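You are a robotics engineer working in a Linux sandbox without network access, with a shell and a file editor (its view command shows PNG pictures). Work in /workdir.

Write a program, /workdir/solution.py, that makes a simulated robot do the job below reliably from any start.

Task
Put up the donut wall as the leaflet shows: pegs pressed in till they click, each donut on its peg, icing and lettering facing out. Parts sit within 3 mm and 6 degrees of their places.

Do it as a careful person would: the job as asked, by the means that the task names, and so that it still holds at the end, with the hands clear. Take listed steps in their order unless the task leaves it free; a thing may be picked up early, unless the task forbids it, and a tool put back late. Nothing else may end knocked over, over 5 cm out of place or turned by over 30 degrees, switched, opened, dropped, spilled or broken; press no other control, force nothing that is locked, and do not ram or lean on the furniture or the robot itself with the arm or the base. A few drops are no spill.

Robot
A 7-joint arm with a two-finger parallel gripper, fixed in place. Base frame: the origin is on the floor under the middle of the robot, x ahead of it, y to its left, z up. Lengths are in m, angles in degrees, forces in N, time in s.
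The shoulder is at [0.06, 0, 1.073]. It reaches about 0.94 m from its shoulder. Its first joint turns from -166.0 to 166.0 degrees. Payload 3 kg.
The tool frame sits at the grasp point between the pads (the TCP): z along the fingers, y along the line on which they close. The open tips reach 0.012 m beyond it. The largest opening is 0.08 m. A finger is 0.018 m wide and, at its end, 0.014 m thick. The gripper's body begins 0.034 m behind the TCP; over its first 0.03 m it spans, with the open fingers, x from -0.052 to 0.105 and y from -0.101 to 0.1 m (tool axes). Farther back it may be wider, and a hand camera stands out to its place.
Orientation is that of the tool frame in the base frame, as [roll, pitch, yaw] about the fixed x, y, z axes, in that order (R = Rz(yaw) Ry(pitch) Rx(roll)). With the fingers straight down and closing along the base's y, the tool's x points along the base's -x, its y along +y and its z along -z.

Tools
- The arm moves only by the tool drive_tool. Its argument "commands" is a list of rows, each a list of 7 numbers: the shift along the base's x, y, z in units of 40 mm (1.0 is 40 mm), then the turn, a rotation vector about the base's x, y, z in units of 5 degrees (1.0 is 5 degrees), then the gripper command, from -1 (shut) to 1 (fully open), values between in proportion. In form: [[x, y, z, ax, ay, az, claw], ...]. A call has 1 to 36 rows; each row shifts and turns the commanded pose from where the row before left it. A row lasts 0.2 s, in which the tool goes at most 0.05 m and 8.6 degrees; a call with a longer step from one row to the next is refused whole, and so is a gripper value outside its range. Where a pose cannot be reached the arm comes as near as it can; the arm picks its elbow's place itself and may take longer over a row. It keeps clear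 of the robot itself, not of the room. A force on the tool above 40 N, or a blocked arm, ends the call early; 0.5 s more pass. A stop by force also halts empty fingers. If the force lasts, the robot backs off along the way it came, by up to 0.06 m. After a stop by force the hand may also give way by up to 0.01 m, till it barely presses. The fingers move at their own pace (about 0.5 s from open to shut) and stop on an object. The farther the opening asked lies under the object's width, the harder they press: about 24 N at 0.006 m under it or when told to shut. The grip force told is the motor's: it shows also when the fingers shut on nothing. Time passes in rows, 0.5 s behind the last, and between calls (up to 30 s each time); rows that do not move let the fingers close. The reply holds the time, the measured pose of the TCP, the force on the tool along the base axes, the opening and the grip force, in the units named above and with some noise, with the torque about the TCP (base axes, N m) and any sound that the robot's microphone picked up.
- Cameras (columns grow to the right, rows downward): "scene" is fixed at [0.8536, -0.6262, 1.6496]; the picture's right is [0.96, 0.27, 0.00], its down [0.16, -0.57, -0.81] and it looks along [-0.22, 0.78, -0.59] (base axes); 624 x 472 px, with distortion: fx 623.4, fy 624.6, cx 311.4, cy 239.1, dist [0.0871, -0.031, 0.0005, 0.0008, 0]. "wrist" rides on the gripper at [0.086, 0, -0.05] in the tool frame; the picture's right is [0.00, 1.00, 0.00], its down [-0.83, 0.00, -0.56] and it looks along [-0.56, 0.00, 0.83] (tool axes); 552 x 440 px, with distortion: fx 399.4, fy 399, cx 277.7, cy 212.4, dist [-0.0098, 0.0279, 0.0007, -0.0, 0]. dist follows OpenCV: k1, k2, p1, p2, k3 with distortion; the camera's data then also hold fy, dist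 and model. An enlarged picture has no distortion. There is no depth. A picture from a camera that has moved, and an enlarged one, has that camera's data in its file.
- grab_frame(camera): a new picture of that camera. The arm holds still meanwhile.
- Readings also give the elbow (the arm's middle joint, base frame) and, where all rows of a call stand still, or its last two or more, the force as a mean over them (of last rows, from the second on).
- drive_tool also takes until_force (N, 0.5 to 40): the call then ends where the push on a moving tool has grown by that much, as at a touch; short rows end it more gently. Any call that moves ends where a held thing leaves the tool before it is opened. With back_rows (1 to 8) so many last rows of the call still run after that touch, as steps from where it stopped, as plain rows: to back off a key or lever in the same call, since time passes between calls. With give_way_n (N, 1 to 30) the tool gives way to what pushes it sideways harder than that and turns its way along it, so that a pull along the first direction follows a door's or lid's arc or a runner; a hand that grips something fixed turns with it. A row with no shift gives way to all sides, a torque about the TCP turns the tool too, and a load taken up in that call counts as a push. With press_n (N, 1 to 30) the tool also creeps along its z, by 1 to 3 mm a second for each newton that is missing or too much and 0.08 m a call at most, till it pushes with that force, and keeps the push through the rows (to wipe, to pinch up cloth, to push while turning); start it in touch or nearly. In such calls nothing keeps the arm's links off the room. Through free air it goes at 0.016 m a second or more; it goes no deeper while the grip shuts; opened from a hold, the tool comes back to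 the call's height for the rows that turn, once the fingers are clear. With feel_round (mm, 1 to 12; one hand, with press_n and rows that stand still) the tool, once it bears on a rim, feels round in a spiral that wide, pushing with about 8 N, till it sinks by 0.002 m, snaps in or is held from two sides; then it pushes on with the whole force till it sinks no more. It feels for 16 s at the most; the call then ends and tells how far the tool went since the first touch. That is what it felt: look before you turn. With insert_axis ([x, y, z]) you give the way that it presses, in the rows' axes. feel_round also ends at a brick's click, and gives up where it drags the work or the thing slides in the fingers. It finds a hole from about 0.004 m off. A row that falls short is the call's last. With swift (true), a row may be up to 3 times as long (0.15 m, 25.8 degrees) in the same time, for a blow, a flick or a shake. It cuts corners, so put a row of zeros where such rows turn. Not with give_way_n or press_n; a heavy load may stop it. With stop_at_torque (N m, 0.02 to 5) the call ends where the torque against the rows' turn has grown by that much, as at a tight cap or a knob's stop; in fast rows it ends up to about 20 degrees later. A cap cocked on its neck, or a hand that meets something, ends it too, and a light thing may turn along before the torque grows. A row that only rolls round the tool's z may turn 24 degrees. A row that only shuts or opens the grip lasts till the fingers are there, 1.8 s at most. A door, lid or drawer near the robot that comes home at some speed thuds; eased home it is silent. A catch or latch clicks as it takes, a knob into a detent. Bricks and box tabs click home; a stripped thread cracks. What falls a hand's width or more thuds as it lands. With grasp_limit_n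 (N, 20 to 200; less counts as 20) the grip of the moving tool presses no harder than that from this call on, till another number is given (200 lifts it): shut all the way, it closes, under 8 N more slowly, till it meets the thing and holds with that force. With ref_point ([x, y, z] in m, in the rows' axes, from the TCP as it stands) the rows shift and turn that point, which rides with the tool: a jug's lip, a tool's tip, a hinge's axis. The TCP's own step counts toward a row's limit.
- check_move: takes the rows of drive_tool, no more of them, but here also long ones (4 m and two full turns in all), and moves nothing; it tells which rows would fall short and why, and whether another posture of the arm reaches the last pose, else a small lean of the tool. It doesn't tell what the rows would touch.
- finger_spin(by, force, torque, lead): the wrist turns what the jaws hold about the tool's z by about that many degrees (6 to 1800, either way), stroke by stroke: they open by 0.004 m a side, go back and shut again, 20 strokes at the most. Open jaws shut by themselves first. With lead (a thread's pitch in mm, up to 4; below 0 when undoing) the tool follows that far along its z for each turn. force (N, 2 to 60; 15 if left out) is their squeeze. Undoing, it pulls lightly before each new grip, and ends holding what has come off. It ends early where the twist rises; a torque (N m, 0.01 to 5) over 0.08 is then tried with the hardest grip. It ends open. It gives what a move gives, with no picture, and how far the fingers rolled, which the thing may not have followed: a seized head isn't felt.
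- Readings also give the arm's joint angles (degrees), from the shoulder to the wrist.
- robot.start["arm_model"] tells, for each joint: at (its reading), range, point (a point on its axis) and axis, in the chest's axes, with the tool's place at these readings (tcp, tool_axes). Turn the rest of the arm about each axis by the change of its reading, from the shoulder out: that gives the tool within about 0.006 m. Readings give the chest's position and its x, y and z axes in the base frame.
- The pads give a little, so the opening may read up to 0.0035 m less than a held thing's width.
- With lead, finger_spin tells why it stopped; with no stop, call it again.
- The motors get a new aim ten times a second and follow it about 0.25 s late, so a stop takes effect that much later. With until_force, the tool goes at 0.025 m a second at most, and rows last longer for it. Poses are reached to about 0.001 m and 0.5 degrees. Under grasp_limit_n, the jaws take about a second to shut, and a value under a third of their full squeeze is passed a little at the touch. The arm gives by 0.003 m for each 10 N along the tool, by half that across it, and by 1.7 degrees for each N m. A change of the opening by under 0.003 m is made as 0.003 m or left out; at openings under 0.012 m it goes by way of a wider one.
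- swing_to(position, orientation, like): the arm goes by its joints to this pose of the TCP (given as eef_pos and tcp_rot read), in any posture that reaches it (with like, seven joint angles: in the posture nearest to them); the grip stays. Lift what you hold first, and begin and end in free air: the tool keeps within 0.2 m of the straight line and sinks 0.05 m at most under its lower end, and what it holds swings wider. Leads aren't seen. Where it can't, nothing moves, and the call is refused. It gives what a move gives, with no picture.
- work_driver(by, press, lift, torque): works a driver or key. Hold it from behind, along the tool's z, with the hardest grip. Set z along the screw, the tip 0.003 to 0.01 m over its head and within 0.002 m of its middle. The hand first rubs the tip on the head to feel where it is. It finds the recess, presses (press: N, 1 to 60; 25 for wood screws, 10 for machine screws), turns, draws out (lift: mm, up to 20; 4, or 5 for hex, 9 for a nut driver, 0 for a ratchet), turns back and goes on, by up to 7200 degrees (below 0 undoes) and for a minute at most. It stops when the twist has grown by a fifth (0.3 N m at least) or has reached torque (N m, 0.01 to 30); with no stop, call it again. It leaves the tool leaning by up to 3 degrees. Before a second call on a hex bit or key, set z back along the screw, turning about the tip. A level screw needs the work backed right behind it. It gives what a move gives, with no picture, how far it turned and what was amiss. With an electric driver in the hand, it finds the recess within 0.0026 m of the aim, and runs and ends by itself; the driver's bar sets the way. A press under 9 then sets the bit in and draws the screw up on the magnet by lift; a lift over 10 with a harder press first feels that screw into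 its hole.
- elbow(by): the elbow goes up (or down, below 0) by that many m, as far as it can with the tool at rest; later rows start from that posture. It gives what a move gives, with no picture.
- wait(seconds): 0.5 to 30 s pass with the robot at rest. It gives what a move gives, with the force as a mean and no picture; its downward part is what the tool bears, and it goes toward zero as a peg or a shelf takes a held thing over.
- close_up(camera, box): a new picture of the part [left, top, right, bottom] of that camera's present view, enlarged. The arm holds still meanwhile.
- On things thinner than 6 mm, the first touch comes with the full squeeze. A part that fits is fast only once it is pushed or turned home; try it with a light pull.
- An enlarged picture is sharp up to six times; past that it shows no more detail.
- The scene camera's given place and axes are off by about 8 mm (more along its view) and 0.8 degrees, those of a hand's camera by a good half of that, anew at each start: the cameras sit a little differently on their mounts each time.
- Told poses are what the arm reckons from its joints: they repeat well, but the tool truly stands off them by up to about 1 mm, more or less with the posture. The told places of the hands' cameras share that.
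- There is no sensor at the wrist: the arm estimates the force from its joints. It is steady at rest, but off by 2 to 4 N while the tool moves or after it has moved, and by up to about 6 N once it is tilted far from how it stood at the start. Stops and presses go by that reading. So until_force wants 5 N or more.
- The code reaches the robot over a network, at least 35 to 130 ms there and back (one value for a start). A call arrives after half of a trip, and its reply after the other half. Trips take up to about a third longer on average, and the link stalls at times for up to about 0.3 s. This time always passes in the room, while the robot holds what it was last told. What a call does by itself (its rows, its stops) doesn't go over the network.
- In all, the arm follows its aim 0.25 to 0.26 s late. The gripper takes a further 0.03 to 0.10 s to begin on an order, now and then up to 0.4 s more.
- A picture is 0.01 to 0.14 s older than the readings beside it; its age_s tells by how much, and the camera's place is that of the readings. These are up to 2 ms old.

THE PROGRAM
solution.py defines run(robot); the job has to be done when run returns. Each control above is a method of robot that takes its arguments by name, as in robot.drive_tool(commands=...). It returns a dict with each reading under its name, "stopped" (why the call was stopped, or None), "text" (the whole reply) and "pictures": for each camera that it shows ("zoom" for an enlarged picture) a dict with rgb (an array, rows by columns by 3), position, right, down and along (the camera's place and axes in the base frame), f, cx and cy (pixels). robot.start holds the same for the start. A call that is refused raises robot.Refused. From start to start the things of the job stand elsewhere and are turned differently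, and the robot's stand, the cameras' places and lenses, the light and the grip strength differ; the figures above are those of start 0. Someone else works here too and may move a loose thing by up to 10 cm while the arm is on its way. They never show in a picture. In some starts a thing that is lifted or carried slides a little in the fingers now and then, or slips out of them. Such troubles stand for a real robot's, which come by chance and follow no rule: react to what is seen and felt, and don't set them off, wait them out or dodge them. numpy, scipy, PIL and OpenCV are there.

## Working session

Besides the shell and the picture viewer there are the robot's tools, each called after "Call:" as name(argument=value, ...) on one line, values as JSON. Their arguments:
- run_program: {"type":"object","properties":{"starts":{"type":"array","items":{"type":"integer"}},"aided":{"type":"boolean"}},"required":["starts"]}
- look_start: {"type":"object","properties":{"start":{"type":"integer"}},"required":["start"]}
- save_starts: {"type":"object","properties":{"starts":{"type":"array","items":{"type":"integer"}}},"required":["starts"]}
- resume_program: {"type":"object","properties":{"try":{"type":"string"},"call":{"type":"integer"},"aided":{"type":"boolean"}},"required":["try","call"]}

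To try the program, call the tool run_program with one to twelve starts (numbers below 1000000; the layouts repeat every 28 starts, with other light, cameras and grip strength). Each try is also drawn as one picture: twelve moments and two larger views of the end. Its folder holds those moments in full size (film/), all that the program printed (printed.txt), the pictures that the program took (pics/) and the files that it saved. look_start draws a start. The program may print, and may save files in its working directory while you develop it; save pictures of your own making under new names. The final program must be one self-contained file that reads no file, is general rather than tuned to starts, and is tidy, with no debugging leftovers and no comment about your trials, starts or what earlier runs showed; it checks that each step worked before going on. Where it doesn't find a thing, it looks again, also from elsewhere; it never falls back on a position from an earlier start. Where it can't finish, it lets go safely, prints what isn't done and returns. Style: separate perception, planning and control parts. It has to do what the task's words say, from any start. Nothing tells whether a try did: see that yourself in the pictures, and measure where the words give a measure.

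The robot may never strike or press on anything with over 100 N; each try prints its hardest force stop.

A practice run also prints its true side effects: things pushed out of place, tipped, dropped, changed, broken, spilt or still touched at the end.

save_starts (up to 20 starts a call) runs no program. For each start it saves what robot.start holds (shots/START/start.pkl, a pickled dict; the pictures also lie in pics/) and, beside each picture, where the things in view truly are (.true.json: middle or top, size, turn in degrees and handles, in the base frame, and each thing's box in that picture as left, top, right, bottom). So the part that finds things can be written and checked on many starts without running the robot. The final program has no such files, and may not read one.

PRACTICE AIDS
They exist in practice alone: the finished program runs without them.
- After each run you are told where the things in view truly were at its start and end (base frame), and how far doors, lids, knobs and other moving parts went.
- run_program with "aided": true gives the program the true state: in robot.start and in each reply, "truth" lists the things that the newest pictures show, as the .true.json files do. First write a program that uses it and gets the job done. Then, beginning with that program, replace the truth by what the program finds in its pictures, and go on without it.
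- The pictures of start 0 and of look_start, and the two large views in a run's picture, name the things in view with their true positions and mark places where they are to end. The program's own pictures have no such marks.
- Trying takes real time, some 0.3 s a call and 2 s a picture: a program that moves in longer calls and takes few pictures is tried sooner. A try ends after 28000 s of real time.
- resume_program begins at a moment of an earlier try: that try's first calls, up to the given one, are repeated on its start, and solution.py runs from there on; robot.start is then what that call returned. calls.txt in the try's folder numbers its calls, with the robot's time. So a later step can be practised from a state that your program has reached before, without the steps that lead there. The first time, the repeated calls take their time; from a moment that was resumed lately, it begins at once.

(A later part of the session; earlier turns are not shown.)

```bash
cd /workdir && cat src/b5_fallen.py src/c2_grasps.py
```

```text
# ------------------------------------------------------------------------------------------------
# Perception: things that have fallen, and may lie in any way
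# ------------------------------------------------------------------------------------------------
PAINTS = {"brass": lambda plan: ndimage.binary_fill_holes(is_brass(plan.warm, plan.gold)),
          "dough": lambda plan: (plan.gold > 12) & (plan.warm > 21),
          "pink": lambda plan: (plan.gold < -22) & (plan.warm > 12),
          "brown": lambda plan: (plan.gold < -8) & (plan.warm > 12),
          "white": lambda plan: (np.abs(plan.gold) < 12) & (plan.warm < 12) & (plan.light > 24),
          "cream": lambda plan: ndimage.binary_fill_holes(is_cream(plan))}

# A thing's surface points for each of its paints, from its middle; that middle in its own frame; the
# attitudes to try; its outline; the poses in which it looks much the same; and the size of a cell.
Shape = collections.namedtuple("Shape", "surfaces middle attitudes outline twins cell")


def turned(profile, spacing):
    """Points on the surface that a line of (radius, z) sweeps round the z axis."""
    line = np.concatenate([np.linspace(a, b, 2 + int(np.linalg.norm(np.subtract(a, b)) / spacing))[1:]
                           for a, b in zip(profile, profile[1:])])
    return np.array([radius * bearing(angle) + z * Z for radius, z in line
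                     for angle in np.linspace(0, 360, 1 + int(2 * np.pi * radius / spacing), endpoint=False)])


def all_directions(count=200):
    """Poses whose z axes are spread evenly over all directions."""
    return [along_axis(np.sqrt(1 - z * z) * bearing(137.508 * k) + z * Z, np.zeros(3))
            for k, z in enumerate(np.linspace(-1, 1, count))]


def lying_peg_outline(eye):
    side = unit(np.cross(Z, eye))
    tenon = [edge(way * HOLE_RADIUS * side - 0.002 * Z, way * HOLE_RADIUS * side - PEG_TENON * Z, -way * side, BRASS, 0.0015)
             for way in (-1, 1)]
    return np.concatenate([peg_outline(eye), *tenon])


@functools.cache
def peg_shape():
    middle = (PEG_BODY - PEG_TENON) / 2 * Z
    profile = [(0, -PEG_TENON), (0.003, -PEG_TENON), (0.004, -0.007), (0.004, 0), (PEG_RADIUS, 0),
               (PEG_RADIUS, PEG_BODY - 0.002), (0.004, PEG_BODY), (0, PEG_BODY)]
    return Shape({"brass": turned(profile, 0.0007) - middle}, middle, all_directions(), lying_peg_outline,
                 [np.eye(4), shift(2 * middle) @ turn(X, 180)], 0.001)


@functools.cache
def donut_shape(colour):
    half = (DONUT_RADIUS - DONUT_HOLE) / 2
    points = turned([(DONUT_HOLE + half, 0) + bearing(angle)[:2] * (half, DONUT_HEIGHT / 2) for angle in range(0, 361, 6)], 0.0014)
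    return Shape({colour: points[points[:, 2] > -0.001], "dough": points[points[:, 2] <= -0.001]}, np.zeros(3), all_directions(),
                 lambda eye: donut_outline(eye, colour), [np.eye(4)], 0.002)


@functools.cache
def sign_shape():
    points = Box(np.eye(4), SIGN).filled(0.002)
    attitudes = [turn(Z, yaw) @ turn(X, tilt) @ turn(Y, roll) for yaw in range(0, 180, 8)
                 for tilt, roll in [(90, 0)] + list(itertools.product(either_way(15), (0, 45, 90, 135)))]
    return Shape({"cream": points[(np.abs(points) > SIGN / 2 - 1e-4).any(1)]}, SIGN[2] / 2 * Z, attitudes,
                 lambda eye: box_outline(SIGN, eye, None), [np.eye(4)], 0.003)


def painted(plan, picture, paints, known):
    """For each paint, 1 where the plan shows it, -1 where it shows none of them, and 0 elsewhere and on known things."""
    beyond, clear = 2 * plan.points - picture.eye, plan.shown.copy()
    for box in known:
        clear &= ~box.grown(0.003).hides(picture.eye, beyond)
    masks = [ndimage.binary_closing(PAINTS[paint](plan)) for paint in paints]
    bare = ~ndimage.binary_closing(np.any(masks, 0), iterations=2)
    return [np.float32(clear & mask) - (clear & bare) for mask in masks]


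def patches(picture, shape, known):
    """The places at which the picture shows a good deal of one of the shape's paints, the likeliest first."""
    plan, found = Plan(picture, ground(picture, TABLE_Z + 0.037), 0.45, 0.002), []
    area = sum(len(points) for points in shape.surfaces.values()) * shape.cell ** 2 / 8
    for layer in painted(plan, picture, shape.surfaces, known):
        labels, _ = ndimage.label(ndimage.binary_opening((layer > 0) & picture.looks_down_on(plan.points)))
        for label, size in enumerate(np.bincount(labels.ravel()) * plan.cell ** 2 / area):
            if label and 0.12 < size < 3:
                found.append((abs(np.log(size)), picture.at_height(picture.project(plan.points[labels == label].mean(0)), TABLE_Z + 0.015)))
    return [spot for _, spot in sorted(found, key=lambda item: item[0])]


class Sighting:
    """What a picture shows of a shape's paints round a spot, drawn on the plane there that faces the camera."""

    def __init__(self, picture, shape, spot, margin, known=()):
        self.points = np.concatenate(list(shape.surfaces.values()))
        self.paints = np.repeat(np.arange(len(shape.surfaces)), [len(points) for points in shape.surfaces.values()])
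        self.half = int(1.4 * np.linalg.norm(self.points, axis=1).max() / shape.cell)
        self.plan = Plan(picture, along_axis(picture.eye - spot, spot), (self.half + 0.5) * shape.cell + margin, shape.cell)
        self.layers, self.distance = painted(self.plan, picture, shape.surfaces, known), np.linalg.norm(picture.eye - spot)

    def cells(self, points, limit):
        """Where points, given from the spot, fall in a square of cells that reaches so far from it; and their depths."""
        local = points @ self.plan.frame[:3, :3]
        flat = local[:, :2] * self.distance / (self.distance - local[:, 2:]) / self.plan.cell
        return (np.round(flat).astype(int).clip(-limit, limit) + limit).T, local[:, 2]

    def agreement(self, attitude):
        """For each shift of the shape in this attitude, the area that shows the right paint less that which does not; and its area."""
        cells, depths = self.cells(self.points @ attitude[:3, :3].T, self.half)
        stencil, order = np.full((2 * self.half + 1,) * 2, -1), np.argsort(depths)
        stencil[tuple(cells[:, order])] = self.paints[order]
        return (sum(cv2.matchTemplate(layer, np.float32(stencil == paint), cv2.TM_CCORR) for paint, layer in enumerate(self.layers)),
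                np.sum(stencil >= 0))


def likeness(pictures, shape, thing, known=()):
    """From -1 to 1, how well the pictures' colours agree with the shape at this pose."""
    sums = [Sighting(picture, shape, carry(thing, shape.middle), 0, known).agreement(thing) for picture in pictures]
    return sum(score.item() for score, _ in sums) / sum(area for _, area in sums)


def lies_there(picture, shape, thing):
    """Whether the picture agrees with the shape at this pose, as far as it can tell without depth."""
    again, support, _ = fit([picture], shape.outline, thing, [0.003, 0.003, 0.003, 3, 3, 3], 0.004, swell=0.5)
    aside = np.linalg.norm(np.cross(place(again) - place(thing), unit(place(thing) - picture.eye)))
    print("lies there", round(support, 2), round(aside, 4), round(likeness([picture], shape, thing), 2))  # DEV
    return support > 0.4 and aside < 0.004 and likeness([picture], shape, thing) > 0.1


def above_table(thing, shape):
    """The pose, raised if it has the shape reach into the table."""
    lowest = carry(thing, np.concatenate(list(shape.surfaces.values())) + shape.middle)[:, 2].min()
    return shift(0, 0, max(TABLE_Z - lowest, 0)) @ thing


def locate(pictures, shape, spot, known):
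    """The pose of the shape that lies near the spot, from pictures taken from several sides; or None."""
    for margin in (0.045, 0.012):
        sightings = [Sighting(picture, shape, spot, margin, known) for picture in pictures]
        offsets = grid(*[np.linspace(-margin, margin, 41)] * 3)
        offsets = offsets[offsets[:, 2] + spot[2] > TABLE_Z + 0.003]
        scores = [np.array([sighting.agreement(attitude)[0] for attitude in shape.attitudes]) for sighting in sightings]
        cells = [sighting.cells(offsets, score.shape[1] // 2)[0] for sighting, score in zip(sightings, scores)]
        likely = np.argsort(-sum(score.max(0)[tuple(at)] for score, at in zip(scores, cells)))[:2000]
        totals = sum(score[:, at[0, likely], at[1, likely]] for score, at in zip(scores, cells))
        attitude, offset = np.unravel_index(np.argmax(totals), totals.shape)
        spot = spot + offsets[likely[offset]]
    guess = shift(spot) @ shape.attitudes[attitude] @ shift(-shape.middle)
    fits = [fit(pictures, shape.outline, guess @ twin, [0.003, 0.003, 0.003, 8, 8, 8], 0.005, swell=0.5)[:2] for twin in shape.twins]
    thing, support = max(fits, key=lambda found: found[1] + likeness(pictures, shape, found[0], known))
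    print("located", place(thing), [(round(s, 2), round(likeness(pictures, shape, t, known), 2)) for t, s in fits])  # DEV
    return above_table(thing, shape) if support > 0.5 and likeness(pictures, shape, thing, known) > 0.2 else None
# ------------------------------------------------------------------------------------------------
# Planning: views, grasps and ways into place
# ------------------------------------------------------------------------------------------------
# How far the board can rock in its slot.
ROCK = 2.0
# Azimuths from straight ahead, elevations, distance and roll.
CALIBRATION_VIEWS = [((0, 25, -25), (74, 66), 0.5, 0), ((0,), (60, 52), 0.32, 0), ((-90, -65), (62, 70, 80), 0.28, 0),
                     ((0,), (70, 62, 54), 0.30, 180), ((90, 65), (62, 70, 80), 0.28, 0)]


def viewpoint(target, azimuth, elevation, distance, roll=0.0):
    """The tool pose from which the camera looks at the target, along this azimuth and so steeply down.

    With no roll the hand rides under the camera's far side; with a roll of 180, under its near side.
    """
    along = bearing(azimuth) * np.cos(np.radians(elevation)) - Z * np.sin(np.radians(elevation))
    right = bearing(azimuth + 90)
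    camera = pose(np.c_[right, np.cross(along, right), along], target - distance * along)
    return camera @ turn(Z, roll) @ inverse(CAMERA)


def downward(position, azimuth):
    """The tool pose with the fingers straight down and the camera toward this azimuth."""
    return pose(np.c_[bearing(azimuth), bearing(azimuth - 90), -Z], position)


def views(room, target, azimuths, elevations, distance):
    """Unblocked views of the target. Azimuths and elevations come in the order of preference."""
    options = [Option(0.12 * (i + j), [viewpoint(target, azimuth, elevation, distance, roll)])
               for i, azimuth in enumerate(azimuths) for j, elevation in enumerate(elevations) for roll in (0, 180)]
    gaps = room.hand_gap([option.tools[0] for option in options], 0.08)
    tall = [box for name in ("board", "leaflet") for box in room.things.get(name, []) if not box.holds(target, 0.02)]
    return [option for option, gap in zip(options, gaps)
            if gap > 0.02 and not any(box.hides(place(option.tools[0] @ CAMERA), target) for box in tall)]


def grasps(room, thing, holds, opening, back, lift):
    """The ways to take a thing: from `back` behind the hold, then up by `lift`.

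    `holds` are pairs of a cost and the tool's pose in the thing's frame. Tight ones cost more, as do those tried before.
    """
    tools = np.array([thing @ hold for _, hold in holds])
    holds, tools = list(itertools.compress(holds, within_reach(tools))), tools[within_reach(tools)]
    if not holds:
        return []
    paths = [tools @ shift(0, 0, -back * share) for share in (1, 0.5, 0.2, 0)]
    gaps = np.min([room.hand_gap(path, opening, but=("unseen", "table")) for path in paths], 0)
    above = box_gaps(tools, HAND_BOXES + finger_boxes(opening), room.things["table"])
    repeats = sum(((np.linalg.norm(tools[:, :3, 3] - place(tried), axis=1) < 0.015) & (np.abs(tools[:, :3, 1] @ tried[:3, 1]) > 0.95)
                   & (tools[:, :3, 2] @ tried[:3, 2] > 0.9) for tried in room.grasps_tried), np.zeros(len(tools)))
    return [Option(cost + 60 * max(0.012 - gap, 0) + 1.5 * repeat, [start, tool, shift(0, 0, lift) @ tool], hold)
            for (cost, hold), start, tool, gap, height, repeat in zip(holds, paths[0], tools, gaps, above, repeats)
            if gap > 0.002 and height > 0.0008]


def edge_holds(heights, offsets, tilts, skews=(0,), rolls=(0,)):
    """Holds from above on a thing that is thin along its x: off its middle, tilted in its plane, askew to it."""
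    return [(12 * abs(offset) + 0.03 * abs(tilt) + 0.02 * abs(skew) + 0.04 * abs(roll) + 60 * (height - heights[0]),
             downward((0, offset, height), side + skew) @ turn(Y, tilt) @ turn(X, roll))
            for height, offset, side, tilt, skew, roll in itertools.product(heights, offsets, (90, -90), tilts, skews, rolls)]


def pinched(hold):
    """The hold on a light, boxy thing once the shutting fingers have turned it square to them."""
    axis = np.cross(hold[:3, 1], max([X, Y, Z, -X, -Y, -Z], key=lambda normal: normal @ hold[:3, 1]))
    return pose(turn(unit(axis), np.degrees(np.arcsin(np.linalg.norm(axis))))[:3, :3] @ hold[:3, :3], place(hold))


def between_fingers(size, hold):
    """The width of a boxy thing in this hold."""
    return size[np.argmax(np.abs(hold[:3, 1]))]


def round_holds(height, tilts=(0,)):
    """Holds from above on a round thing, from every side; tilted ones are shallower."""
    return [(0.06 * abs(tilt), downward((0, 0, 0), azimuth) @ turn(Y, tilt) @ shift(0, 0, -height - 0.00012 * abs(tilt)))
            for azimuth in range(0, 360, 15) for tilt in tilts]


def lying_holds(along, azimuths, skews, tilts):
    """Holds from above on a peg that lies with its x down; at azimuth 0 the camera is toward its free end."""
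    return [(0.02 * abs(tilt) + 0.04 * abs(skew) + 600 * spare, shift(0, 0, along) @ turn(Y, -90)
             @ downward((0, 0, 0.007 + 0.00012 * abs(tilt) + spare), azimuth + skew) @ turn(Y, tilt))
            for azimuth, skew, tilt, spare in itertools.product(azimuths, skews, tilts, (0.0003, 0.0015))]


BOARD_HOLDS = [(cost + 100 * abs(hold[1, 3]), hold)
               for cost, hold in edge_holds((0.190, 0.194, 0.198), either_way(0.02), either_way(8, 16, 24, 32, 40))]
SIGN_HOLDS = edge_holds((0.033, 0.037), either_way(0.02), either_way(10, 20, 30))
SIGN_FETCHES = edge_holds((0.030, 0.037), either_way(0.017, 0.034, 0.048), (-20, 0, 20, 28, 35, 42), either_way(20, 32),
                          either_way(12, 21, 28))
PEG_HOLDS = [(0.15 * tilt, downward((0, 0, PEG_BODY - 0.008), azimuth) @ turn(Y, -tilt))
             for azimuth in range(0, 360, 15) for tilt in (0, 10, 20)]
DONUT_HOLDS = round_holds(0.004, (*either_way(12, 24, 36), 48))

# Holds for things that have fallen: near the sign's ends, across a peg, and all round a donut.
SIGN_END_HOLDS = [(2 + 200 * (height - 0.007) + 0.02 * abs(tilt - 45) + 0.08 * abs(skew),
                   shift(SIGN[2] / 2 * Z) @ turn(Y, roll) @ downward((0, 0.05 * end, height), 90 * side + skew) @ turn(Y, -end * side * tilt))
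                  for roll, end, side, height, tilt, skew in itertools.product(
                      (0, 90, 180, 270), (1, -1), (1, -1), (0.007, 0.009), (-15, 0, 15, 30, 45, 60), either_way(20))]
LYING_PEG_HOLDS = lying_holds(0.035, (0,), (0,), (0, -12, -20, -27))
PEG_FETCHES = (lying_holds(PEG_SIZE[2] / 2 - PEG_TENON, (0, 180), either_way(15, 30), either_way(14, 27))
               + lying_holds(PEG_SIZE[2] / 2 - PEG_TENON, (90, -90), either_way(12), either_way(14, 27))
               + [(2, turn(X, 180) @ downward((0, 0, -0.006), azimuth) @ turn(Y, 44)) for azimuth in range(0, 360, 20)])
TURNING_HOLDS = [(200 * back, downward((0, 0, 0), azimuth) @ turn(Y, tilt) @ shift(0, 0, -back))
                 for azimuth in range(0, 360, 15) for tilt in range(-180, 180, 12) for back in (0.002, 0.005, 0.008)]


def upright_hold(hold):
    """The same hold on a round thing, with the thing's frame turned so that the camera is toward its x."""
    return turn(Z, -90 - heading(hold[:, 1])) @ hold


def on_end(hold):
    """The pose over a spot in which the sign stands on one end, with the hand that so holds it at the other."""
    return shift(SIGN[1] / 2 * Z) @ turn(X, 90 * np.sign(hold[1, 3])) @ shift(-SIGN[2] / 2 * Z)


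def on_its_side(hold):
    """The pose over a spot in which a peg lies, and the same hold on it with the hand on top."""
    hold = pinched(hold) if hold[0, 2] > 0.8 else hold
    return shift(PEG_RADIUS * Z) @ turn(Y, 90), turn(Z, -heading(hold[:, 2])) @ hold


def laying(hold):
    """The best pose over a spot in which to let go of a donut so held, so that it ends icing up; and its cost.

    The hand may keep it from lying level or from touching the table; then it topples or sinks the rest of the way.
    """
    hand, ways = np.concatenate([box.filled(1) for box in HAND_BOXES + finger_boxes(0.072)]), []
    for tilt in either_way(15, 30, 45, 55, 62, 68):
        resting = DONUT_HEIGHT / 2 + 0.018 * abs(np.sin(np.radians(tilt))) + 0.002
        height = max(resting, 0.006 - carry(turn(Y, tilt) @ hold, hand)[:, 2].min())
        ways.append((0.03 * abs(tilt) + 150 * (height - resting), shift(0, 0, height) @ turn(Y, tilt)))
    return min(ways, key=lambda way: way[0])


def free_places(room, clearance, hold, boxes):
    """The ways to set a thing down on bare table. The hold and its boxes are given from the spot that it is to go on."""
    outline = np.concatenate([box.filled(0.012) for box in boxes])
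    hand = np.concatenate([box.moved(hold).filled(0.02) for box in HAND_BOXES + finger_boxes(0.07)])
    spots = carry(room.middle, grid(np.r_[-0.23:-0.09:0.022], np.r_[-0.4:0.4:0.03], [0]))
    things = [shift(spot) @ turn(Z, yaw) for spot in spots[clearance(spots) > 0.03] for yaw in range(0, 360, 24)]
    spaces = [clearance(carry(thing, outline)).min() * clearance(carry(thing, hand[hand[:, 2] < 0.015])).all() for thing in things]
    options = [Option(40 * max(0.04 - space, 0) + 3 * abs(np.linalg.norm((place(thing) - SHOULDER)[:2]) - 0.52),
                      [shift(0, 0, 0.06) @ thing @ hold, thing @ hold, thing @ hold @ shift(0, 0, -0.06)], thing)
               for thing, space in zip(things, spaces) if space > 0.008]
    if not options:
        return []
    gaps = room.hand_gap([option.tools[1:] for option in options], 0.07, but=("table", "unseen")).reshape(-1, 2).min(1)
    usable = (gaps > 0.012) & within_reach(np.array([option.tools[1] for option in options]))
    return sorted(itertools.compress(options, usable), key=lambda option: option.cost)[:150]


def corner_first(side):
    """The board's poses, from its seat, that bring one corner into the slot and then the whole edge.

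    The corner is drawn across the slot till it drops in, and along it to its end.
    """
    corner, rim = side * BOARD[1] / 2 * Y, SLOT[2]
    stages = [(-4, -14, 14, 5, 3), (-4, -14, -3, 5, 3), (5, -14, -3.5, 5, 3), (0, -14, -5, 5, 0), (0, -14, -10, 5, 0),
              (0, 4, -10, 5, 0), (0, 4, -11, 0, 0), (0, 1, -17, 0, 0)]
    return [shift(corner + np.array([x, side * y, z]) / 1000 + rim * Z) @ turn(Y, -lean) @ turn(X, -side * tilt) @ shift(-corner)
            for x, y, z, tilt, lean in stages]
```

```bash
cd /workdir && cat dev/drops.py | head -30; ls runs | awk -F_ '{print $1}' | uniq -c | tr '\n' ' '; for r in runs/01[5-9]* runs/02[0-2]*; do echo -n "$r: "; grep -h -E '^## (hang_donut|press_peg|put_up_sign|put_up_board|ready_sign|move_donut).*(slipped|left the|did not stay)|INJECT' $r/log.txt 2>/dev/null | sed -E 's/## ([a-z_]+|INJECT).*/\1/' | sort | uniq -c | tr '\n' ' ' | tr -s ' '; echo; done
```

```text
import sys,re
for r in sys.argv[1:]:
    print('==',r); n=0; old=set(); last=None; cnt=0
    def out(t):
        global last,cnt
        k=re.sub(r'^\d+ ','',t)
        if k==last: cnt+=1; return
        if cnt: print('      x',cnt+1)
        cnt=0; last=k; print(' ',t[:150])
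    for l in open(r+'/log.txt'):
        m=re.match(r'(\d+) (\w+)',l)
        if m: n=m.group(1)
        if l.startswith('## LIES'):
            k=l[8:].strip(); kk=re.sub(r'(\.\d\d)\d',r'\1',k)
            if kk not in old and (not k.endswith('tilt 0') or not re.search(r'0\.01[ 7]\]',k)): out(n+' LIES '+k)
            old.add(kk)
        elif l.startswith('##') and re.search(r': |INJECT|FAIL',l): out(n+' '+l[3:].strip())
        elif m and re.search('blocked|crack|above 40|force on the tool (was|is)',l): out(re.sub(r' q \[.*?\]','',l.strip()))
    if cnt: print('      x',cnt+1)
      1 002       1 004       1 005       1 006       1 007       1 008       1 009       1 010       1 011       1 012      10 013       2 014      12 015       1 016       1 017       1 018      10 019       1 020      10 021       8 022      10 023       8 024       8 025 runs/015_start10: 
runs/015_start11: 
runs/015_start12: 
runs/015_start13: 
runs/015_start14: 
runs/015_start15: 
runs/015_start17: 
runs/015_start18: 
runs/015_start19: 
runs/015_start20: 
runs/015_start21: 
runs/015_start22: 
runs/016_start12: 
runs/017_start12: 
runs/018_start12: 
runs/019_start28:  1 hang_donut 
runs/019_start29: 
runs/019_start30:  1 hang_donut 
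runs/019_start31:  1 hang_donut 
runs/019_start32: 
runs/019_start33: 
runs/019_start34:  1 hang_donut 
runs/019_start35: 
runs/019_start36: 
runs/019_start37: 
runs/020_start33: 
runs/021_start36:  1 hang_donut 
runs/021_start37:  1 hang_donut 
runs/021_start38:  1 hang_donut 
runs/021_start39: 
runs/021_start41: 
runs/021_start42: 
runs/021_start44:  4 hang_donut 
runs/021_start47: 
runs/021_start48: 
runs/021_start53: 
runs/022_start28: 
runs/022_start29: 
runs/022_start32: 
runs/022_start33: 
runs/022_start36: 
runs/022_start37: 
runs/022_start38: 
runs/022_start44: 
```

```bash
cd /workdir && cat src/c1_kin.py; sed -n 1,139p src/a_head.py
```

```text
# ------------------------------------------------------------------------------------------------
# Planning: kinematics, clearance and routes
# ------------------------------------------------------------------------------------------------
SHOULDER = np.array([0.06, 0, 1.073])
UPPER_ARM, FOREARM, HAND = np.array([[0.0825, 0, 0.316], [-0.0825, 0, 0.384], [-0.088, 0, 0.207]])
LIMITS = np.radians([[-164, 164], [-99, 99], [-164, 164], [6, 174], [-164, 164], [-33, 179], [-209, 119]])
JOINT_COST = np.array([1.0, 1.0, 0.8, 0.8, 0.6, 0.6, 0.4])
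# Link (0 upper arm, 1 forearm, 2 its turning part, 3 wrist), place in the link, radius.
ARM_BALLS = [(0, (0, 0, 0.12), 0.07), (0, (0, 0, 0.22), 0.07), (0, (0.0825, 0.045, 0.316), 0.065),
             (0, (0.0825, -0.045, 0.316), 0.065), (1, (-0.0825, 0, 0.09), 0.065), (1, (-0.0825, 0, 0.16), 0.062),
             (2, (0, 0.06, -0.16), 0.045), (2, (0, 0.08, -0.11), 0.04), (2, (0, 0.08, -0.06), 0.042),
             (2, (0, 0.07, 0), 0.055), (3, (0, 0, 0), 0.052), (3, (-0.045, 0, 0), 0.05), (3, (-0.088, 0, -0.015), 0.05),
             (3, (-0.088, 0, 0.025), 0.048), (3, (-0.088, 0, 0.065), 0.046)]
HAND_BOXES = [Box.between(np.eye(4), low, high) for low, high in (
    ((-0.022, -0.102, -0.065), (0.022, 0.102, -0.034)), ((-0.031, -0.102, -0.105), (0.031, 0.102, -0.065)),
    ((-0.052, -0.017, -0.085), (-0.025, 0.017, -0.044)), ((0.025, -0.015, -0.112), (0.095, 0.015, -0.075)),
    ((0.071, -0.02, -0.082), (0.107, 0.02, -0.046)), ((-0.042, -0.042, -0.16), (0.042, 0.042, -0.105)))]


def spin(angle, i, j):
    """Rotation matrices that turn axis i toward axis j."""
    result = np.zeros(np.shape(angle) + (3, 3))
    result[..., 3 - i - j, 3 - i - j] = 1
    result[..., i, i] = result[..., j, j] = np.cos(angle)
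    result[..., j, i], result[..., i, j] = np.sin(angle), -np.sin(angle)
    return result


def about_z(angle):
    return spin(angle, 0, 1)


def about_y(angle):
    return spin(angle, 2, 0)


def forward(joints):
    """The tool's poses, and the rotation and origin of each link."""
    q = np.moveaxis(np.asarray(joints), -1, 0)
    upper = about_z(q[0]) @ about_y(q[1]) @ about_z(q[2])
    fore, elbow = upper @ about_y(q[3]), SHOULDER + upper @ UPPER_ARM
    roll, wrist = fore @ about_z(q[4]), elbow + fore @ FOREARM
    hand = roll @ about_y(q[5])
    tool = np.zeros(hand.shape[:-2] + (4, 4))
    tool[..., :3, :3], tool[..., :3, 3], tool[..., 3, 3] = hand @ about_z(q[6]), wrist + hand @ HAND, 1
    return tool, [(upper, SHOULDER), (fore, elbow), (roll, wrist), (hand, wrist)]


def leeway(joints):
    """How far the joints are from their limits, and the elbow from being straight."""
    return np.minimum(np.minimum(joints - LIMITS[:, 0], LIMITS[:, 1] - joints).min(-1), joints[..., 3] - 0.58)


def within_reach(tools):
    """Whether the arm is long enough for these poses of the tool."""
    flange = tools[:, :3, 3] - HAND[2] * tools[:, :3, 2] - SHOULDER
    along, across = (flange * tools[:, :3, 2]).sum(1), np.linalg.norm(np.cross(flange, tools[:, :3, 2]), axis=1)
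    return np.hypot(along, across + HAND[0]) < np.linalg.norm(UPPER_ARM) + np.linalg.norm(FOREARM) - 0.002


def postures(tool):
    """All postures that reach this pose of the tool, sampled along the last joint."""
    q7 = np.arange(*LIMITS[6], np.radians(2))
    hand = tool[:3, :3] @ about_z(-q7)
    reach = place(tool) - hand @ HAND - SHOULDER
    upper, fore = np.linalg.norm(UPPER_ARM), np.linalg.norm(FOREARM)
    bend = ((reach * reach).sum(1) - upper ** 2 - fore ** 2) / (2 * upper * fore)
    q4 = np.arccos(np.clip(bend, -1, 1)) + np.arctan2(*UPPER_ARM[::2]) - np.arctan2(*FOREARM[::2])
    in_fore, in_hand = about_y(-q4) @ UPPER_ARM + FOREARM, np.einsum("nji,nj->ni", hand, reach)
    sine = -in_hand[:, 1] / in_fore[:, 0]
    usable = (np.abs(bend) < 1) & (np.abs(sine) <= 1)
    q7, hand, q4, in_fore, in_hand, sine = (item[usable] for item in (q7, hand, q4, in_fore, in_hand, sine))
    found = []
    for q5 in (np.arcsin(sine), np.copysign(np.pi, sine) - np.arcsin(sine)):
        q6 = np.arctan2(in_fore[:, 0] * np.cos(q5), in_fore[:, 2]) - np.arctan2(in_hand[:, 0], in_hand[:, 2])
        q6 = (q6 + np.pi) % (2 * np.pi) - np.pi
        arm = hand @ about_y(-q6) @ about_z(-q5) @ about_y(-q4)
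        for s in (1, -1):
            found.append(np.c_[np.arctan2(s * arm[:, 1, 2], s * arm[:, 0, 2]), s * np.arccos(arm[:, 2, 2].clip(-1, 1)),
                               np.arctan2(s * arm[:, 2, 1], -s * arm[:, 2, 0]), q4, q5, q6, q7])
    found = np.vstack(found)
    return found[leeway(found) > 0.02]


def joint_distance(first, second):
    return np.linalg.norm((first - second) * JOINT_COST, axis=-1)


def stacked(boxes):
    return np.array([box.frame for box in boxes]), np.array([box.half for box in boxes])


def point_gaps(points, frames, half):
    """The distance of each point from each of the stacked boxes."""
    local = np.einsum("bji,...bj->...bi", frames[:, :3, :3], points[..., None, :] - frames[:, :3, 3])
    return np.linalg.norm(np.maximum(np.abs(local) - half, 0), axis=-1)


def box_gaps(tools, carried, obstacles):
    """For each tool pose, a lower bound of the gap between the boxes that it carries and the obstacles."""
    (frames, own), (others, other) = stacked(carried), stacked(obstacles)
    frames = tools[:, None] @ frames
    gaps = point_gaps(frames[..., :3, 3], others, other) - np.linalg.norm(own, axis=1)[:, None]
    near = np.nonzero(gaps < 0.05)
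    frames, own, others, other = frames[near[:2]], own[near[1]], others[near[2]], other[near[2]]
    axes = frames[:, :3, :3].swapaxes(1, 2) @ others[:, :3, :3]
    offset, size = np.einsum("nji,nj->ni", frames[:, :3, :3], others[:, :3, 3] - frames[:, :3, 3]), np.abs(axes)
    gap = np.maximum((np.abs(offset) - own - np.einsum("nij,nj->ni", size, other)).max(1),
                     (np.abs(np.einsum("nij,ni->nj", axes, offset)) - other - np.einsum("nij,ni->nj", size, own)).max(1))
    for i, j in itertools.product(range(3), repeat=2):
        a, b, c, d = (i + 1) % 3, (i + 2) % 3, (j + 1) % 3, (j + 2) % 3
        across = (np.abs(offset[:, b] * axes[:, a, j] - offset[:, a] * axes[:, b, j])
                  - own[:, a] * size[:, b, j] - own[:, b] * size[:, a, j]
                  - other[:, c] * size[:, i, d] - other[:, d] * size[:, i, c])
        length = np.sqrt(np.maximum(1 - axes[:, i, j] ** 2, 0))
        gap = np.where(length > 0.05, np.maximum(gap, across / np.maximum(length, 0.05)), gap)
    gaps[near] = np.maximum(gaps[near], gap)
    return gaps.min((1, 2))


def arm_gaps(joints, obstacles):
    """For each posture, the gap between the arm's links and the obstacles or the arm's own column."""
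    links = forward(joints)[1]
    balls = np.stack([links[link][1] + links[link][0] @ np.array(at) for link, at, _ in ARM_BALLS], 1)
    radii = np.array([radius for _, _, radius in ARM_BALLS])
    room = point_gaps(balls, *stacked(obstacles)).min(-1) - radii
    above = np.maximum(balls[:, 6:, 2] - SHOULDER[2], 0)
    column = np.hypot(np.linalg.norm(balls[:, 6:, :2] - SHOULDER[:2], axis=-1), above) - radii[6:] - 0.1
    return np.minimum(room.min(1), column.min(1))


# A way to do something: the tool's poses in turn, how it holds a thing, and the posture to begin in.
Option = collections.namedtuple("Option", "cost tools hold joints", defaults=(None, None))


class Room:
    """What the arm has to keep clear of, as named lists of boxes; and where the fingers have been already."""

    def __init__(self):
        self.things = {"table": [Box.between(np.eye(4), (-2, -2, 0), (2, 2, TABLE_Z))],
                       "mast": [Box.between(np.eye(4), (-0.21, 0.11, 0), (-0.09, 0.23, 2))]}
        self.middle, self.grasps_tried = np.eye(4), []
        self.expect_unseen(0.23)

    def expect_unseen(self, height):
        """Things that have not been found yet may be this tall."""
        self.things["unseen"] = [Box.between(np.eye(4), (-2, -2, 0), (2, 2, TABLE_Z + height))]

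    def furnish(self, foot):
        """Enters what stands round the foot: the wall, the leaflet and the light-up letters."""
        self.middle, leaflet = foot, foot @ shift(0.085, 0, 0) @ turn(Y, 35)
        self.things.update(wall=[Box.between(foot, (0.32, -2, 0), (1, 2, 2))],
                           leaflet=[Box.between(leaflet, (0, -0.50, 0), (0.2, -0.02, 0.34))],
                           letters=[Box.between(foot, (-0.03, 0.55, 0), (0.1, 2, 0.045)),
                                    Box.between(foot, (0.0, 0.57, 0), (0.09, 2, 0.22))])

    def supposing(self, **changes):
        """The room as it would be after these changes."""
        room = copy.copy(self)
        room.things = {**self.things, **changes}
        return room

    def boxes(self, but=()):
        return [box for name, boxes in self.things.items() if name not in but for box in boxes]

    def boxes_of(self, *names):
        return [box for name in names for box in self.things.get(name, [])]

    def hand_gap(self, tools, opening, load=(), but=()):
        return box_gaps(np.reshape(tools, (-1, 4, 4)), HAND_BOXES + finger_boxes(opening) + list(load), self.boxes(but))

    def inside(self, points):
        """How far points lie within the table's edges."""
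        x, y, _ = np.moveaxis(carry(inverse(self.middle), points), -1, 0)
        return np.min([x + 0.295, 0.3 - x, y + 0.455, 0.7 - y], 0)

    def exposure(self, joints):
        """How high a carried thing is over the table; near and beyond its edges that counts for more."""
        points = forward(joints)[0][:, :3, 3]
        return points[:, 2] - TABLE_Z + 2 * np.maximum(0.07 - self.inside(points), 0)

    def gap(self, joints, opening, load, up=None):
        """The clearance of each posture; none where the tool's direction `up` leans too far."""
        tools = forward(joints)[0]
        own = Box.between(shift(SHOULDER), (-0.1, -0.1, -0.4), (0.1, 0.1, 0.1))
        carried = HAND_BOXES + finger_boxes(opening) + list(load)
        gap = np.minimum(box_gaps(tools, carried, self.boxes() + [own]), arm_gaps(joints, self.boxes()))
        return gap if up is None else np.where(tools[:, 2, :3] @ up > 0.85, gap, -1)

    def follow(self, tools, near=None):
        """The best posture from which the arm can run through these poses in turn, and its cost."""
        joints = cost = None
        for tool in reversed(tools):
            here = postures(tool)
            if not len(here):
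                return None, np.inf
            gap = arm_gaps(here, self.boxes())
            own = (8 * np.maximum(0.25 - leeway(here), 0) + 40 * np.maximum(0.04 - gap, 0)
                   + 4 * np.maximum(SHOULDER[2] + 0.05 - forward(here)[1][1][1][:, 2], 0))
            own[gap < 0.008] = np.inf
            if joints is not None:
                way = joint_distance(here[:, None], joints)
                own = np.maximum(own, (cost + np.where(way < 1.0, 0.3 * way, np.inf)).min(1))
            joints, cost = here, own
        if near is not None:
            cost = cost + 0.3 * joint_distance(joints, near)
        return (joints[np.argmin(cost)], cost.min()) if np.isfinite(cost.min()) else (None, np.inf)

    def choose(self, options, near, sequel=lambda option: option):
        """The best option, with the posture to begin it in, or None. `sequel` tells how it would go on, if it can."""
        best, lowest = None, np.inf
        for option in sorted(options, key=lambda option: option.cost):
            if option.cost >= lowest:
                break
            joints, effort = self.follow(option.tools, near)
            option = option._replace(joints=joints)
            then = option.cost + effort < lowest and sequel(option)
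            total = option.cost + effort + 0.3 * joint_distance(joints, then.joints) if then else np.inf
            if total < lowest:
                best, lowest = option, total
        return best

    def choose_first(self, options, near, sequel):
        """As `choose`, for sequels that take long to work out: the easiest option that can go on, and its sequel."""
        ways = [(option, *self.follow(option.tools, near)) for option in sorted(options, key=lambda option: option.cost)[:150]]
        for option, joints, effort in sorted(ways, key=lambda way: way[0].cost + way[2]):
            then = np.isfinite(effort) and sequel(option._replace(joints=joints))
            if then:
                return option._replace(joints=joints), then
        return None, None

    def route(self, start, goal, held, margin, detour, random):
        """Postures by which the arm gets to the goal with this margin, or None. `held` is as for `gap`.

        The exposure stays within `detour` of that at the ends. A tree grows from either end till the two meet.
        """
        ends = np.array([start, goal])
        end_gaps, ceiling = self.gap(ends, *held), self.exposure(ends).max() + detour

        def advance(first, second):
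            """How far the arm gets from one posture toward another, and whether that is all the way."""
            way = np.linspace(first, second, 2 + int(joint_distance(first, second) / 0.04))
            need = np.minimum(margin, (end_gaps - 0.004 + 2 * margin * joint_distance(way[:, None], ends)).min(1))
            for k in range(0, len(way), 16):
                stretch = way[k:k + 16]
                blocked = np.flatnonzero((self.gap(stretch, *held) < need[k:k + 16]) | (self.exposure(stretch) > ceiling))
                if len(blocked):
                    return way[max(k + blocked[0] - 3, 0)], False
            return second, True

        def grow(tree, target):
            path = min(tree, key=lambda path: joint_distance(path[-1], target))
            reached, arrived = advance(path[-1], target)
            if joint_distance(reached, path[-1]) > 0.05 or arrived:
                path = path + [reached]
                tree.append(path)
            return path, arrived

        def straighten(path):
            path = [stop for a, b in zip(path, path[1:]) for stop in np.linspace(a, b, 4)[:-1]] + path[-1:]
            kept = [0]
            while kept[-1] < len(path) - 1:
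                kept.append(next((k for k in range(len(path) - 1, kept[-1] + 1, -1) if advance(path[kept[-1]], path[k])[1]),
                                 kept[-1] + 1))
            return [path[k] for k in kept]

        if advance(start, goal)[1]:
            return [goal]
        trees, upward = ([[start]], [[goal]]), []
        for (rise, draw), end in itertools.product(((0.05, 0), (0.15, 0), (0.15, 0.2), (0.28, 0), (0.28, 0.2)), ends):
            tool = forward(end)[0]
            higher = postures(shift(rise * Z + draw * (SHOULDER - place(tool))) @ tool)
            upward.append(higher[np.argmin(joint_distance(higher, end))] if len(higher) else end)
        for count in range(600):
            side = count % 2
            around = trees[side][random.integers(len(trees[side]))][-1]
            target = around + 0.4 * random.random() * (ends[1 - side] - around) + 0.6 * random.random() * random.standard_normal(7)
            target = upward[count] if count < len(upward) else np.clip(target, LIMITS[:, 0] + 0.1, LIMITS[:, 1] - 0.1)
            path, _ = grow(trees[side], np.maximum(target, [-9, -9, -9, 0.6, -9, -9, -9]))
            other, met = grow(trees[1 - side], path[-1])
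            if met:
                path = path + other[-2::-1]
                return straighten(straighten(path if side else path[::-1])[::-1])[1:]
        return None


"""Puts up the donut wall: board into the foot, sign on its tab, six pegs, six donuts.

Poses are 4 x 4 matrices in the base frame; lengths are in m and angles in degrees, but for the
planner's joint vectors, which are in radians. The frames of the foot, the board and the sign have
their origin in the middle of the underside, x away from the onlooker, y to the left and z up.
A peg's frame lies in its shoulder and a donut's in its middle, with z out of the wall.
"""
import collections
import contextlib
import copy
import functools
import itertools
import warnings

import cv2
import numpy as np
from scipy import ndimage
from scipy.spatial.transform import Rotation

# ------------------------------------------------------------------------------------------------
# The kit and the leaflet's plan
# ------------------------------------------------------------------------------------------------
TABLE_Z = 0.74
FOOT = np.array([0.140, 0.290, 0.032])
SLOT = np.array([0.0128, 0.261, 0.024])
SLOT_X = -0.004
BOARD = np.array([0.012, 0.260, 0.200])
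TAB = np.array([0.010, 0.060, 0.016])
BOARD_HOLDER = np.array([0.080, 0.120, 0.035])
SIGN = np.array([0.020, 0.130, 0.042])
PEG_RADIUS, PEG_BODY, PEG_TENON = 0.006, 0.042, 0.009
PEG_SIZE = np.array([2 * PEG_RADIUS, 2 * PEG_RADIUS, PEG_BODY + PEG_TENON])
PEG_HOLDER = np.array([0.084, 0.136, 0.016])
PEG_PITCH = 0.048
DONUT_RADIUS, DONUT_HOLE, DONUT_HEIGHT = 0.027, 0.0087, 0.020
DONUT_STANDOFF, DONUT_SAG = 0.0165, 0.0027
HOLE_RADIUS = 0.00425
HOLES = [(y, z) for z in (0.158, 0.082) for y in (0.085, 0.0, -0.085)]
PEG_ORDER = [5, 4, 3, 1, 2, 0]
ICINGS = ["pink", "brown", "white", "white", "pink", "brown"]

X, Y, Z = np.eye(3)


class Trouble(Exception):
    """A step did not work."""


class Missing(Trouble):
    """A thing was looked for everywhere in vain."""


# ------------------------------------------------------------------------------------------------
# Geometry
# ------------------------------------------------------------------------------------------------
def unit(v):
    return v / np.maximum(np.linalg.norm(v, axis=-1, keepdims=True), 1e-12)


def pose(rotation=np.eye(3), position=(0, 0, 0)):
    result = np.eye(4)
    result[:3, :3], result[:3, 3] = rotation, position
    return result


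def shift(*offset):
    return pose(position=offset if len(offset) == 3 else offset[0])


def turn(axis, degrees):
    return pose(cv2.Rodrigues(np.radians(degrees) * np.asarray(axis, float))[0])


def inverse(frame):
    return pose(frame[:3, :3].T, -frame[:3, :3].T @ frame[:3, 3])


def carry(frame, points):
    return np.asarray(points) @ frame[:3, :3].T + frame[:3, 3]


def place(frame):
    return frame[:3, 3]


def nudge(step):
    """The small motion that a shift (m) and a rotation vector (degrees) stand for."""
    return pose(cv2.Rodrigues(np.radians(np.asarray(step[3:6], float)))[0], step[:3])


def difference(start, end):
    """Shift and rotation vector (degrees) from one pose to another, in base axes."""
    rotation = Rotation.from_matrix(end[:3, :3] @ start[:3, :3].T)
    return place(end) - place(start), rotation.as_rotvec(degrees=True)


def apart(first, second):
    """Distance and angle between two poses."""
    return tuple(np.linalg.norm(part) for part in difference(first, second))


def standing(x, y, yaw, z=TABLE_Z):
    return shift(x, y, z) @ turn(Z, yaw)


def heading(vector):
    return np.degrees(np.arctan2(vector[1], vector[0]))


def bearing(degrees):
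    return np.array([np.cos(np.radians(degrees)), np.sin(np.radians(degrees)), 0.0])


def either_way(*values):
    return (0, *values, *(-value for value in values))


def along_axis(axis, position):
    """A pose whose z is the given axis."""
    axis = unit(axis)
    side = unit(np.cross(axis, X if abs(axis[0]) < 0.9 else Y))
    return pose(np.c_[np.cross(side, axis), side, axis], position)


def on_wall(board, index, standoff=0.0, sag=0.0):
    """The frame of a peg or donut this far out from a hole of the board; its x points up."""
    y, z = HOLES[index]
    return board @ pose(np.c_[Z, Y, -X], (-BOARD[0] / 2 - standoff, y, z - sag))


def donut_place(board, index):
    return on_wall(board, index, DONUT_STANDOFF, DONUT_SAG)


def lean_of(board):
    """How far the board leans back."""
    return -np.degrees(np.arcsin(board[2, 0]))
```

```bash
cd /workdir && cat dev/plan0.py && cat dev/plan.py && sed -n 255,281p src/d3_job.py
```

```text
exec(open('/workdir/dev/lib.py').read())
exec(''.join(open(f).read() for f in sorted(glob.glob('/workdir/src/d*.py'))))
class FR:
    start=dict(tcp_rot=[-180,0,-180],eef_pos=[0.2154,0.4126,1.0658],opening=0.08,grip_force=0); start['joint angles']=[69.3,-18,0,138.8,0,59.1,69.4]
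def world(run,stage):
    S=shots(run); job=Job(FR); foot=np.array(json.load(open(run+'/state.json'))['foot']); job.note_foot(foot); job.table=job.foot; job.room.furnish(foot)
    T=[i for i in S if i['kind']=='scene'][-1]['truth']+[t for i in S[:12] for t in i['truth']]
    g=lambda n:[t for t in T if n in t['name']][0]
    job.board_up=True; job.sign_up=stage>0; job.pegs_in=set(range(1,6)) if stage==1 else set(range(6)) if stage>1 else set(); job.note_wall(job.seat)
    h=g('board holder'); job.room.things['board holder']=[Box.on(standing(*h['centre'][:2],h['yaw']),BOARD_HOLDER)]
    h=g('peg holder'); job.peg_holder=standing(*h['centre'][:2],h['yaw']); job.note_pegs([]); job.room.expect_unseen(0.022 if stage else 0.06)
    tgt=carry(foot,(-0.15,0,0)); best=min((i for i in S if i['kind']=='wrist' and 'survey' in i['tag']),key=lambda i:np.linalg.norm(place(ground(pic_of(i),TABLE_Z))-tgt))
    pic=pic_of(best); job.see_table=lambda:pic; job.off=np.linalg.norm(place(ground(pic,TABLE_Z))-tgt)
    return job,pic
class Done(Exception): pass
def done(*a): raise Done(a)
rng=np.random.default_rng(int(sys.argv[2]) if len(sys.argv)>2 else 0); print0=print; notes=[]
exec(open('/workdir/dev/lib.py').read())
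exec(''.join(open(f).read() for f in sorted(glob.glob('/workdir/src/d*.py'))))
class FR:
    start=dict(tcp_rot=[-180,0,-180],eef_pos=[0.2154,0.4126,1.0658],opening=0.08,grip_force=0); start['joint angles']=[69.3,-18,0,138.8,0,59.1,69.4]
def world(run,stage):
    S=shots(run); job=Job(FR); foot=np.array(json.load(open(run+'/state.json'))['foot']); job.note_foot(foot); job.table=job.foot; job.room.furnish(foot)
    T=[i for i in S if i['kind']=='scene'][-1]['truth']+[t for i in S[:12] for t in i['truth']]
    g=lambda n:[t for t in T if n in t['name']][0]
    job.board_up=True; job.sign_up=stage>0; job.pegs_in=set(range(1,6)) if stage==1 else set(range(6)) if stage>1 else set(); job.note_wall(job.seat)
    h=g('board holder'); job.room.things['board holder']=[Box.on(standing(*h['centre'][:2],h['yaw']),BOARD_HOLDER)]
    h=g('peg holder'); job.peg_holder=standing(*h['centre'][:2],h['yaw']); job.note_pegs([]); job.room.expect_unseen(0.022 if stage else 0.06)
    tgt=carry(foot,(-0.15,0,0)); best=min((i for i in S if i['kind']=='wrist' and 'survey' in i['tag']),key=lambda i:np.linalg.norm(place(ground(pic_of(i),TABLE_Z))-tgt))
    pic=pic_of(best); job.see_table=lambda:pic; job.off=np.linalg.norm(place(ground(pic,TABLE_Z))-tgt)
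    return job,pic
class Done(Exception): pass
def done(*a): raise Done(a)
rng=np.random.default_rng(int(sys.argv[2]) if len(sys.argv)>2 else 0); print0=print; notes=[]
def print(*a): notes.append(a)
def spot(job,pic,need):
    c=clearance_in(pic)
    for _ in range(999):
        p=carry(job.foot,(rng.uniform(-.27,-.09),rng.uniform(-.4,.35),0))
        if c(p[None])[0]>need: return p
for run in ['runs/023_start%d'%k for k in (29,32,36,37,39,48)]:
    for k in range(3):
        mode=sys.argv[1]; job,pic=world(run,dict(donut=2,peg=1,sign=0)[mode]); t0=time.time(); notes.clear(); p=spot(job,pic,0.03 if mode!='sign' else 0.05); yaw=rng.uniform(0,360)
        loc=carry(inverse(job.foot),p).round(2)[:2]
        try:
            if mode=='donut':
                d=shift(p+(0.0105 if k<2 else 0.027)*Z)@turn(Z,yaw)@turn(Y,180 if k<2 else 90); job.take_donut=done; job.lay_out_donut('pink',d,pic)
            if mode=='peg':
                peg=shift(p+0.006*Z)@turn(Z,yaw)@turn(Y,90)@turn(Z,rng.uniform(0,360)); job.find_fallen=lambda *a:[(peg,None)]; job.arm.travel=done
                peg=peg@turn(Z,heading(-peg[2])); o=job.fallen_peg_grasp(peg); notes.append('direct' if o else 'fetch')
                job.arm.travel=lambda j:(notes.append(np.degrees(np.arccos(-forward(j)[0][2,2])).round()),done())
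                job.take_fallen_peg()
            if mode=='sign':
                sg=shift(p+(0.01 if k<2 else 0.021)*Z)@turn(Z,yaw)@turn(Y,(90,-90,180)[k])@shift(0,0,-0.021); job.note_sign(sg); job.take_sign=lambda o,w:(notes.append((round(float(o.cost),1),w)),done())
                job.fetch_sign()
        except Done: print0(run[-2:],k,loc,'ok %.1fs'%(time.time()-t0),notes,round(job.off,2))
        except Trouble as e: print0(run[-2:],k,loc,'FAIL %.1fs'%(time.time()-t0),e,round(job.off,2))
        arm.move(shift(0, 0, 0.05) @ arm.aim, speed=0.1)
        return hold

    def fetch_sign(self):
        """Brings the sign to a handier spot. If it has fallen over it is stood on end, from where it can be taken upright."""
        upright, table = self.sign[2, 2] > 0.9, self.see_table()
        later = self.room.supposing(board=board_boxes(self.seat), sign=[])
        for width, back in ((0.075, 0.06), (0.07, 0.05), (0.062, 0.04)):
            options = grasps(self.room, self.sign, SIGN_FETCHES if upright else SIGN_END_HOLDS, width, back, 0.05)
            option, spot = self.plan_move(table, options, lambda hold: (np.eye(4) if upright else on_end(hold), pinched(hold)),
                                          lambda sign: [Box.on(sign, SIGN)], lambda sign: self.sign_grasp(later, sign))
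            if option:
                self.take_sign(option, width)
                self.put_down(spot)
                self.note_sign(spot.hold)
                self.sign_handled = not upright
                return
        raise Trouble("the sign is out of reach")

    def ready_sign(self):
        """Fetches the sign beforehand if the board, once it is up, would be in the way."""
        self.note_sign(self.find_fallen_sign() if self.sign_handled else self.find_standing_sign(everywhere=False))
        if self.sign is not None and not self.sign_grasp(self.room.supposing(board=board_boxes(self.seat)), self.sign):
            self.fetch_sign()

    def sign_error(self, pictures):
        """How far the sign is off its place on the tab, or None if it is not there."""
```

```bash
cd /workdir && python dev/near.py 3 0.8 025_47:478 025_35:350 025_41:415 025_37:362 025_41:100 025_47:200 && cat dev/near.py
```

```text
exec(open('/workdir/dev/lib.py').read())
# near.py ncols scale run:call ... shows first wrist (or scene with s suffix) picture at/after call
ims=[]; k=float(sys.argv[2])
for a in sys.argv[3:]:
    r,n=a.split(':'); kind='scene' if n.endswith('s') else 'wrist'; n=int(n.rstrip('s'))
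    S=shots('runs/'+r.replace('_','_start')); j,i=[(j,i) for j,i in enumerate(S) if i['n']>=n and i['kind']==kind][0]
    ims.append(label(cv2.resize(raw(i['file'])['rgb'],None,fx=k,fy=k,interpolation=cv2.INTER_AREA),'%s #%d c%d %s'%(r,j,i['n'],i['tag'][-28:])))
save('dev/g.png',tile(ims,int(sys.argv[1])))
```

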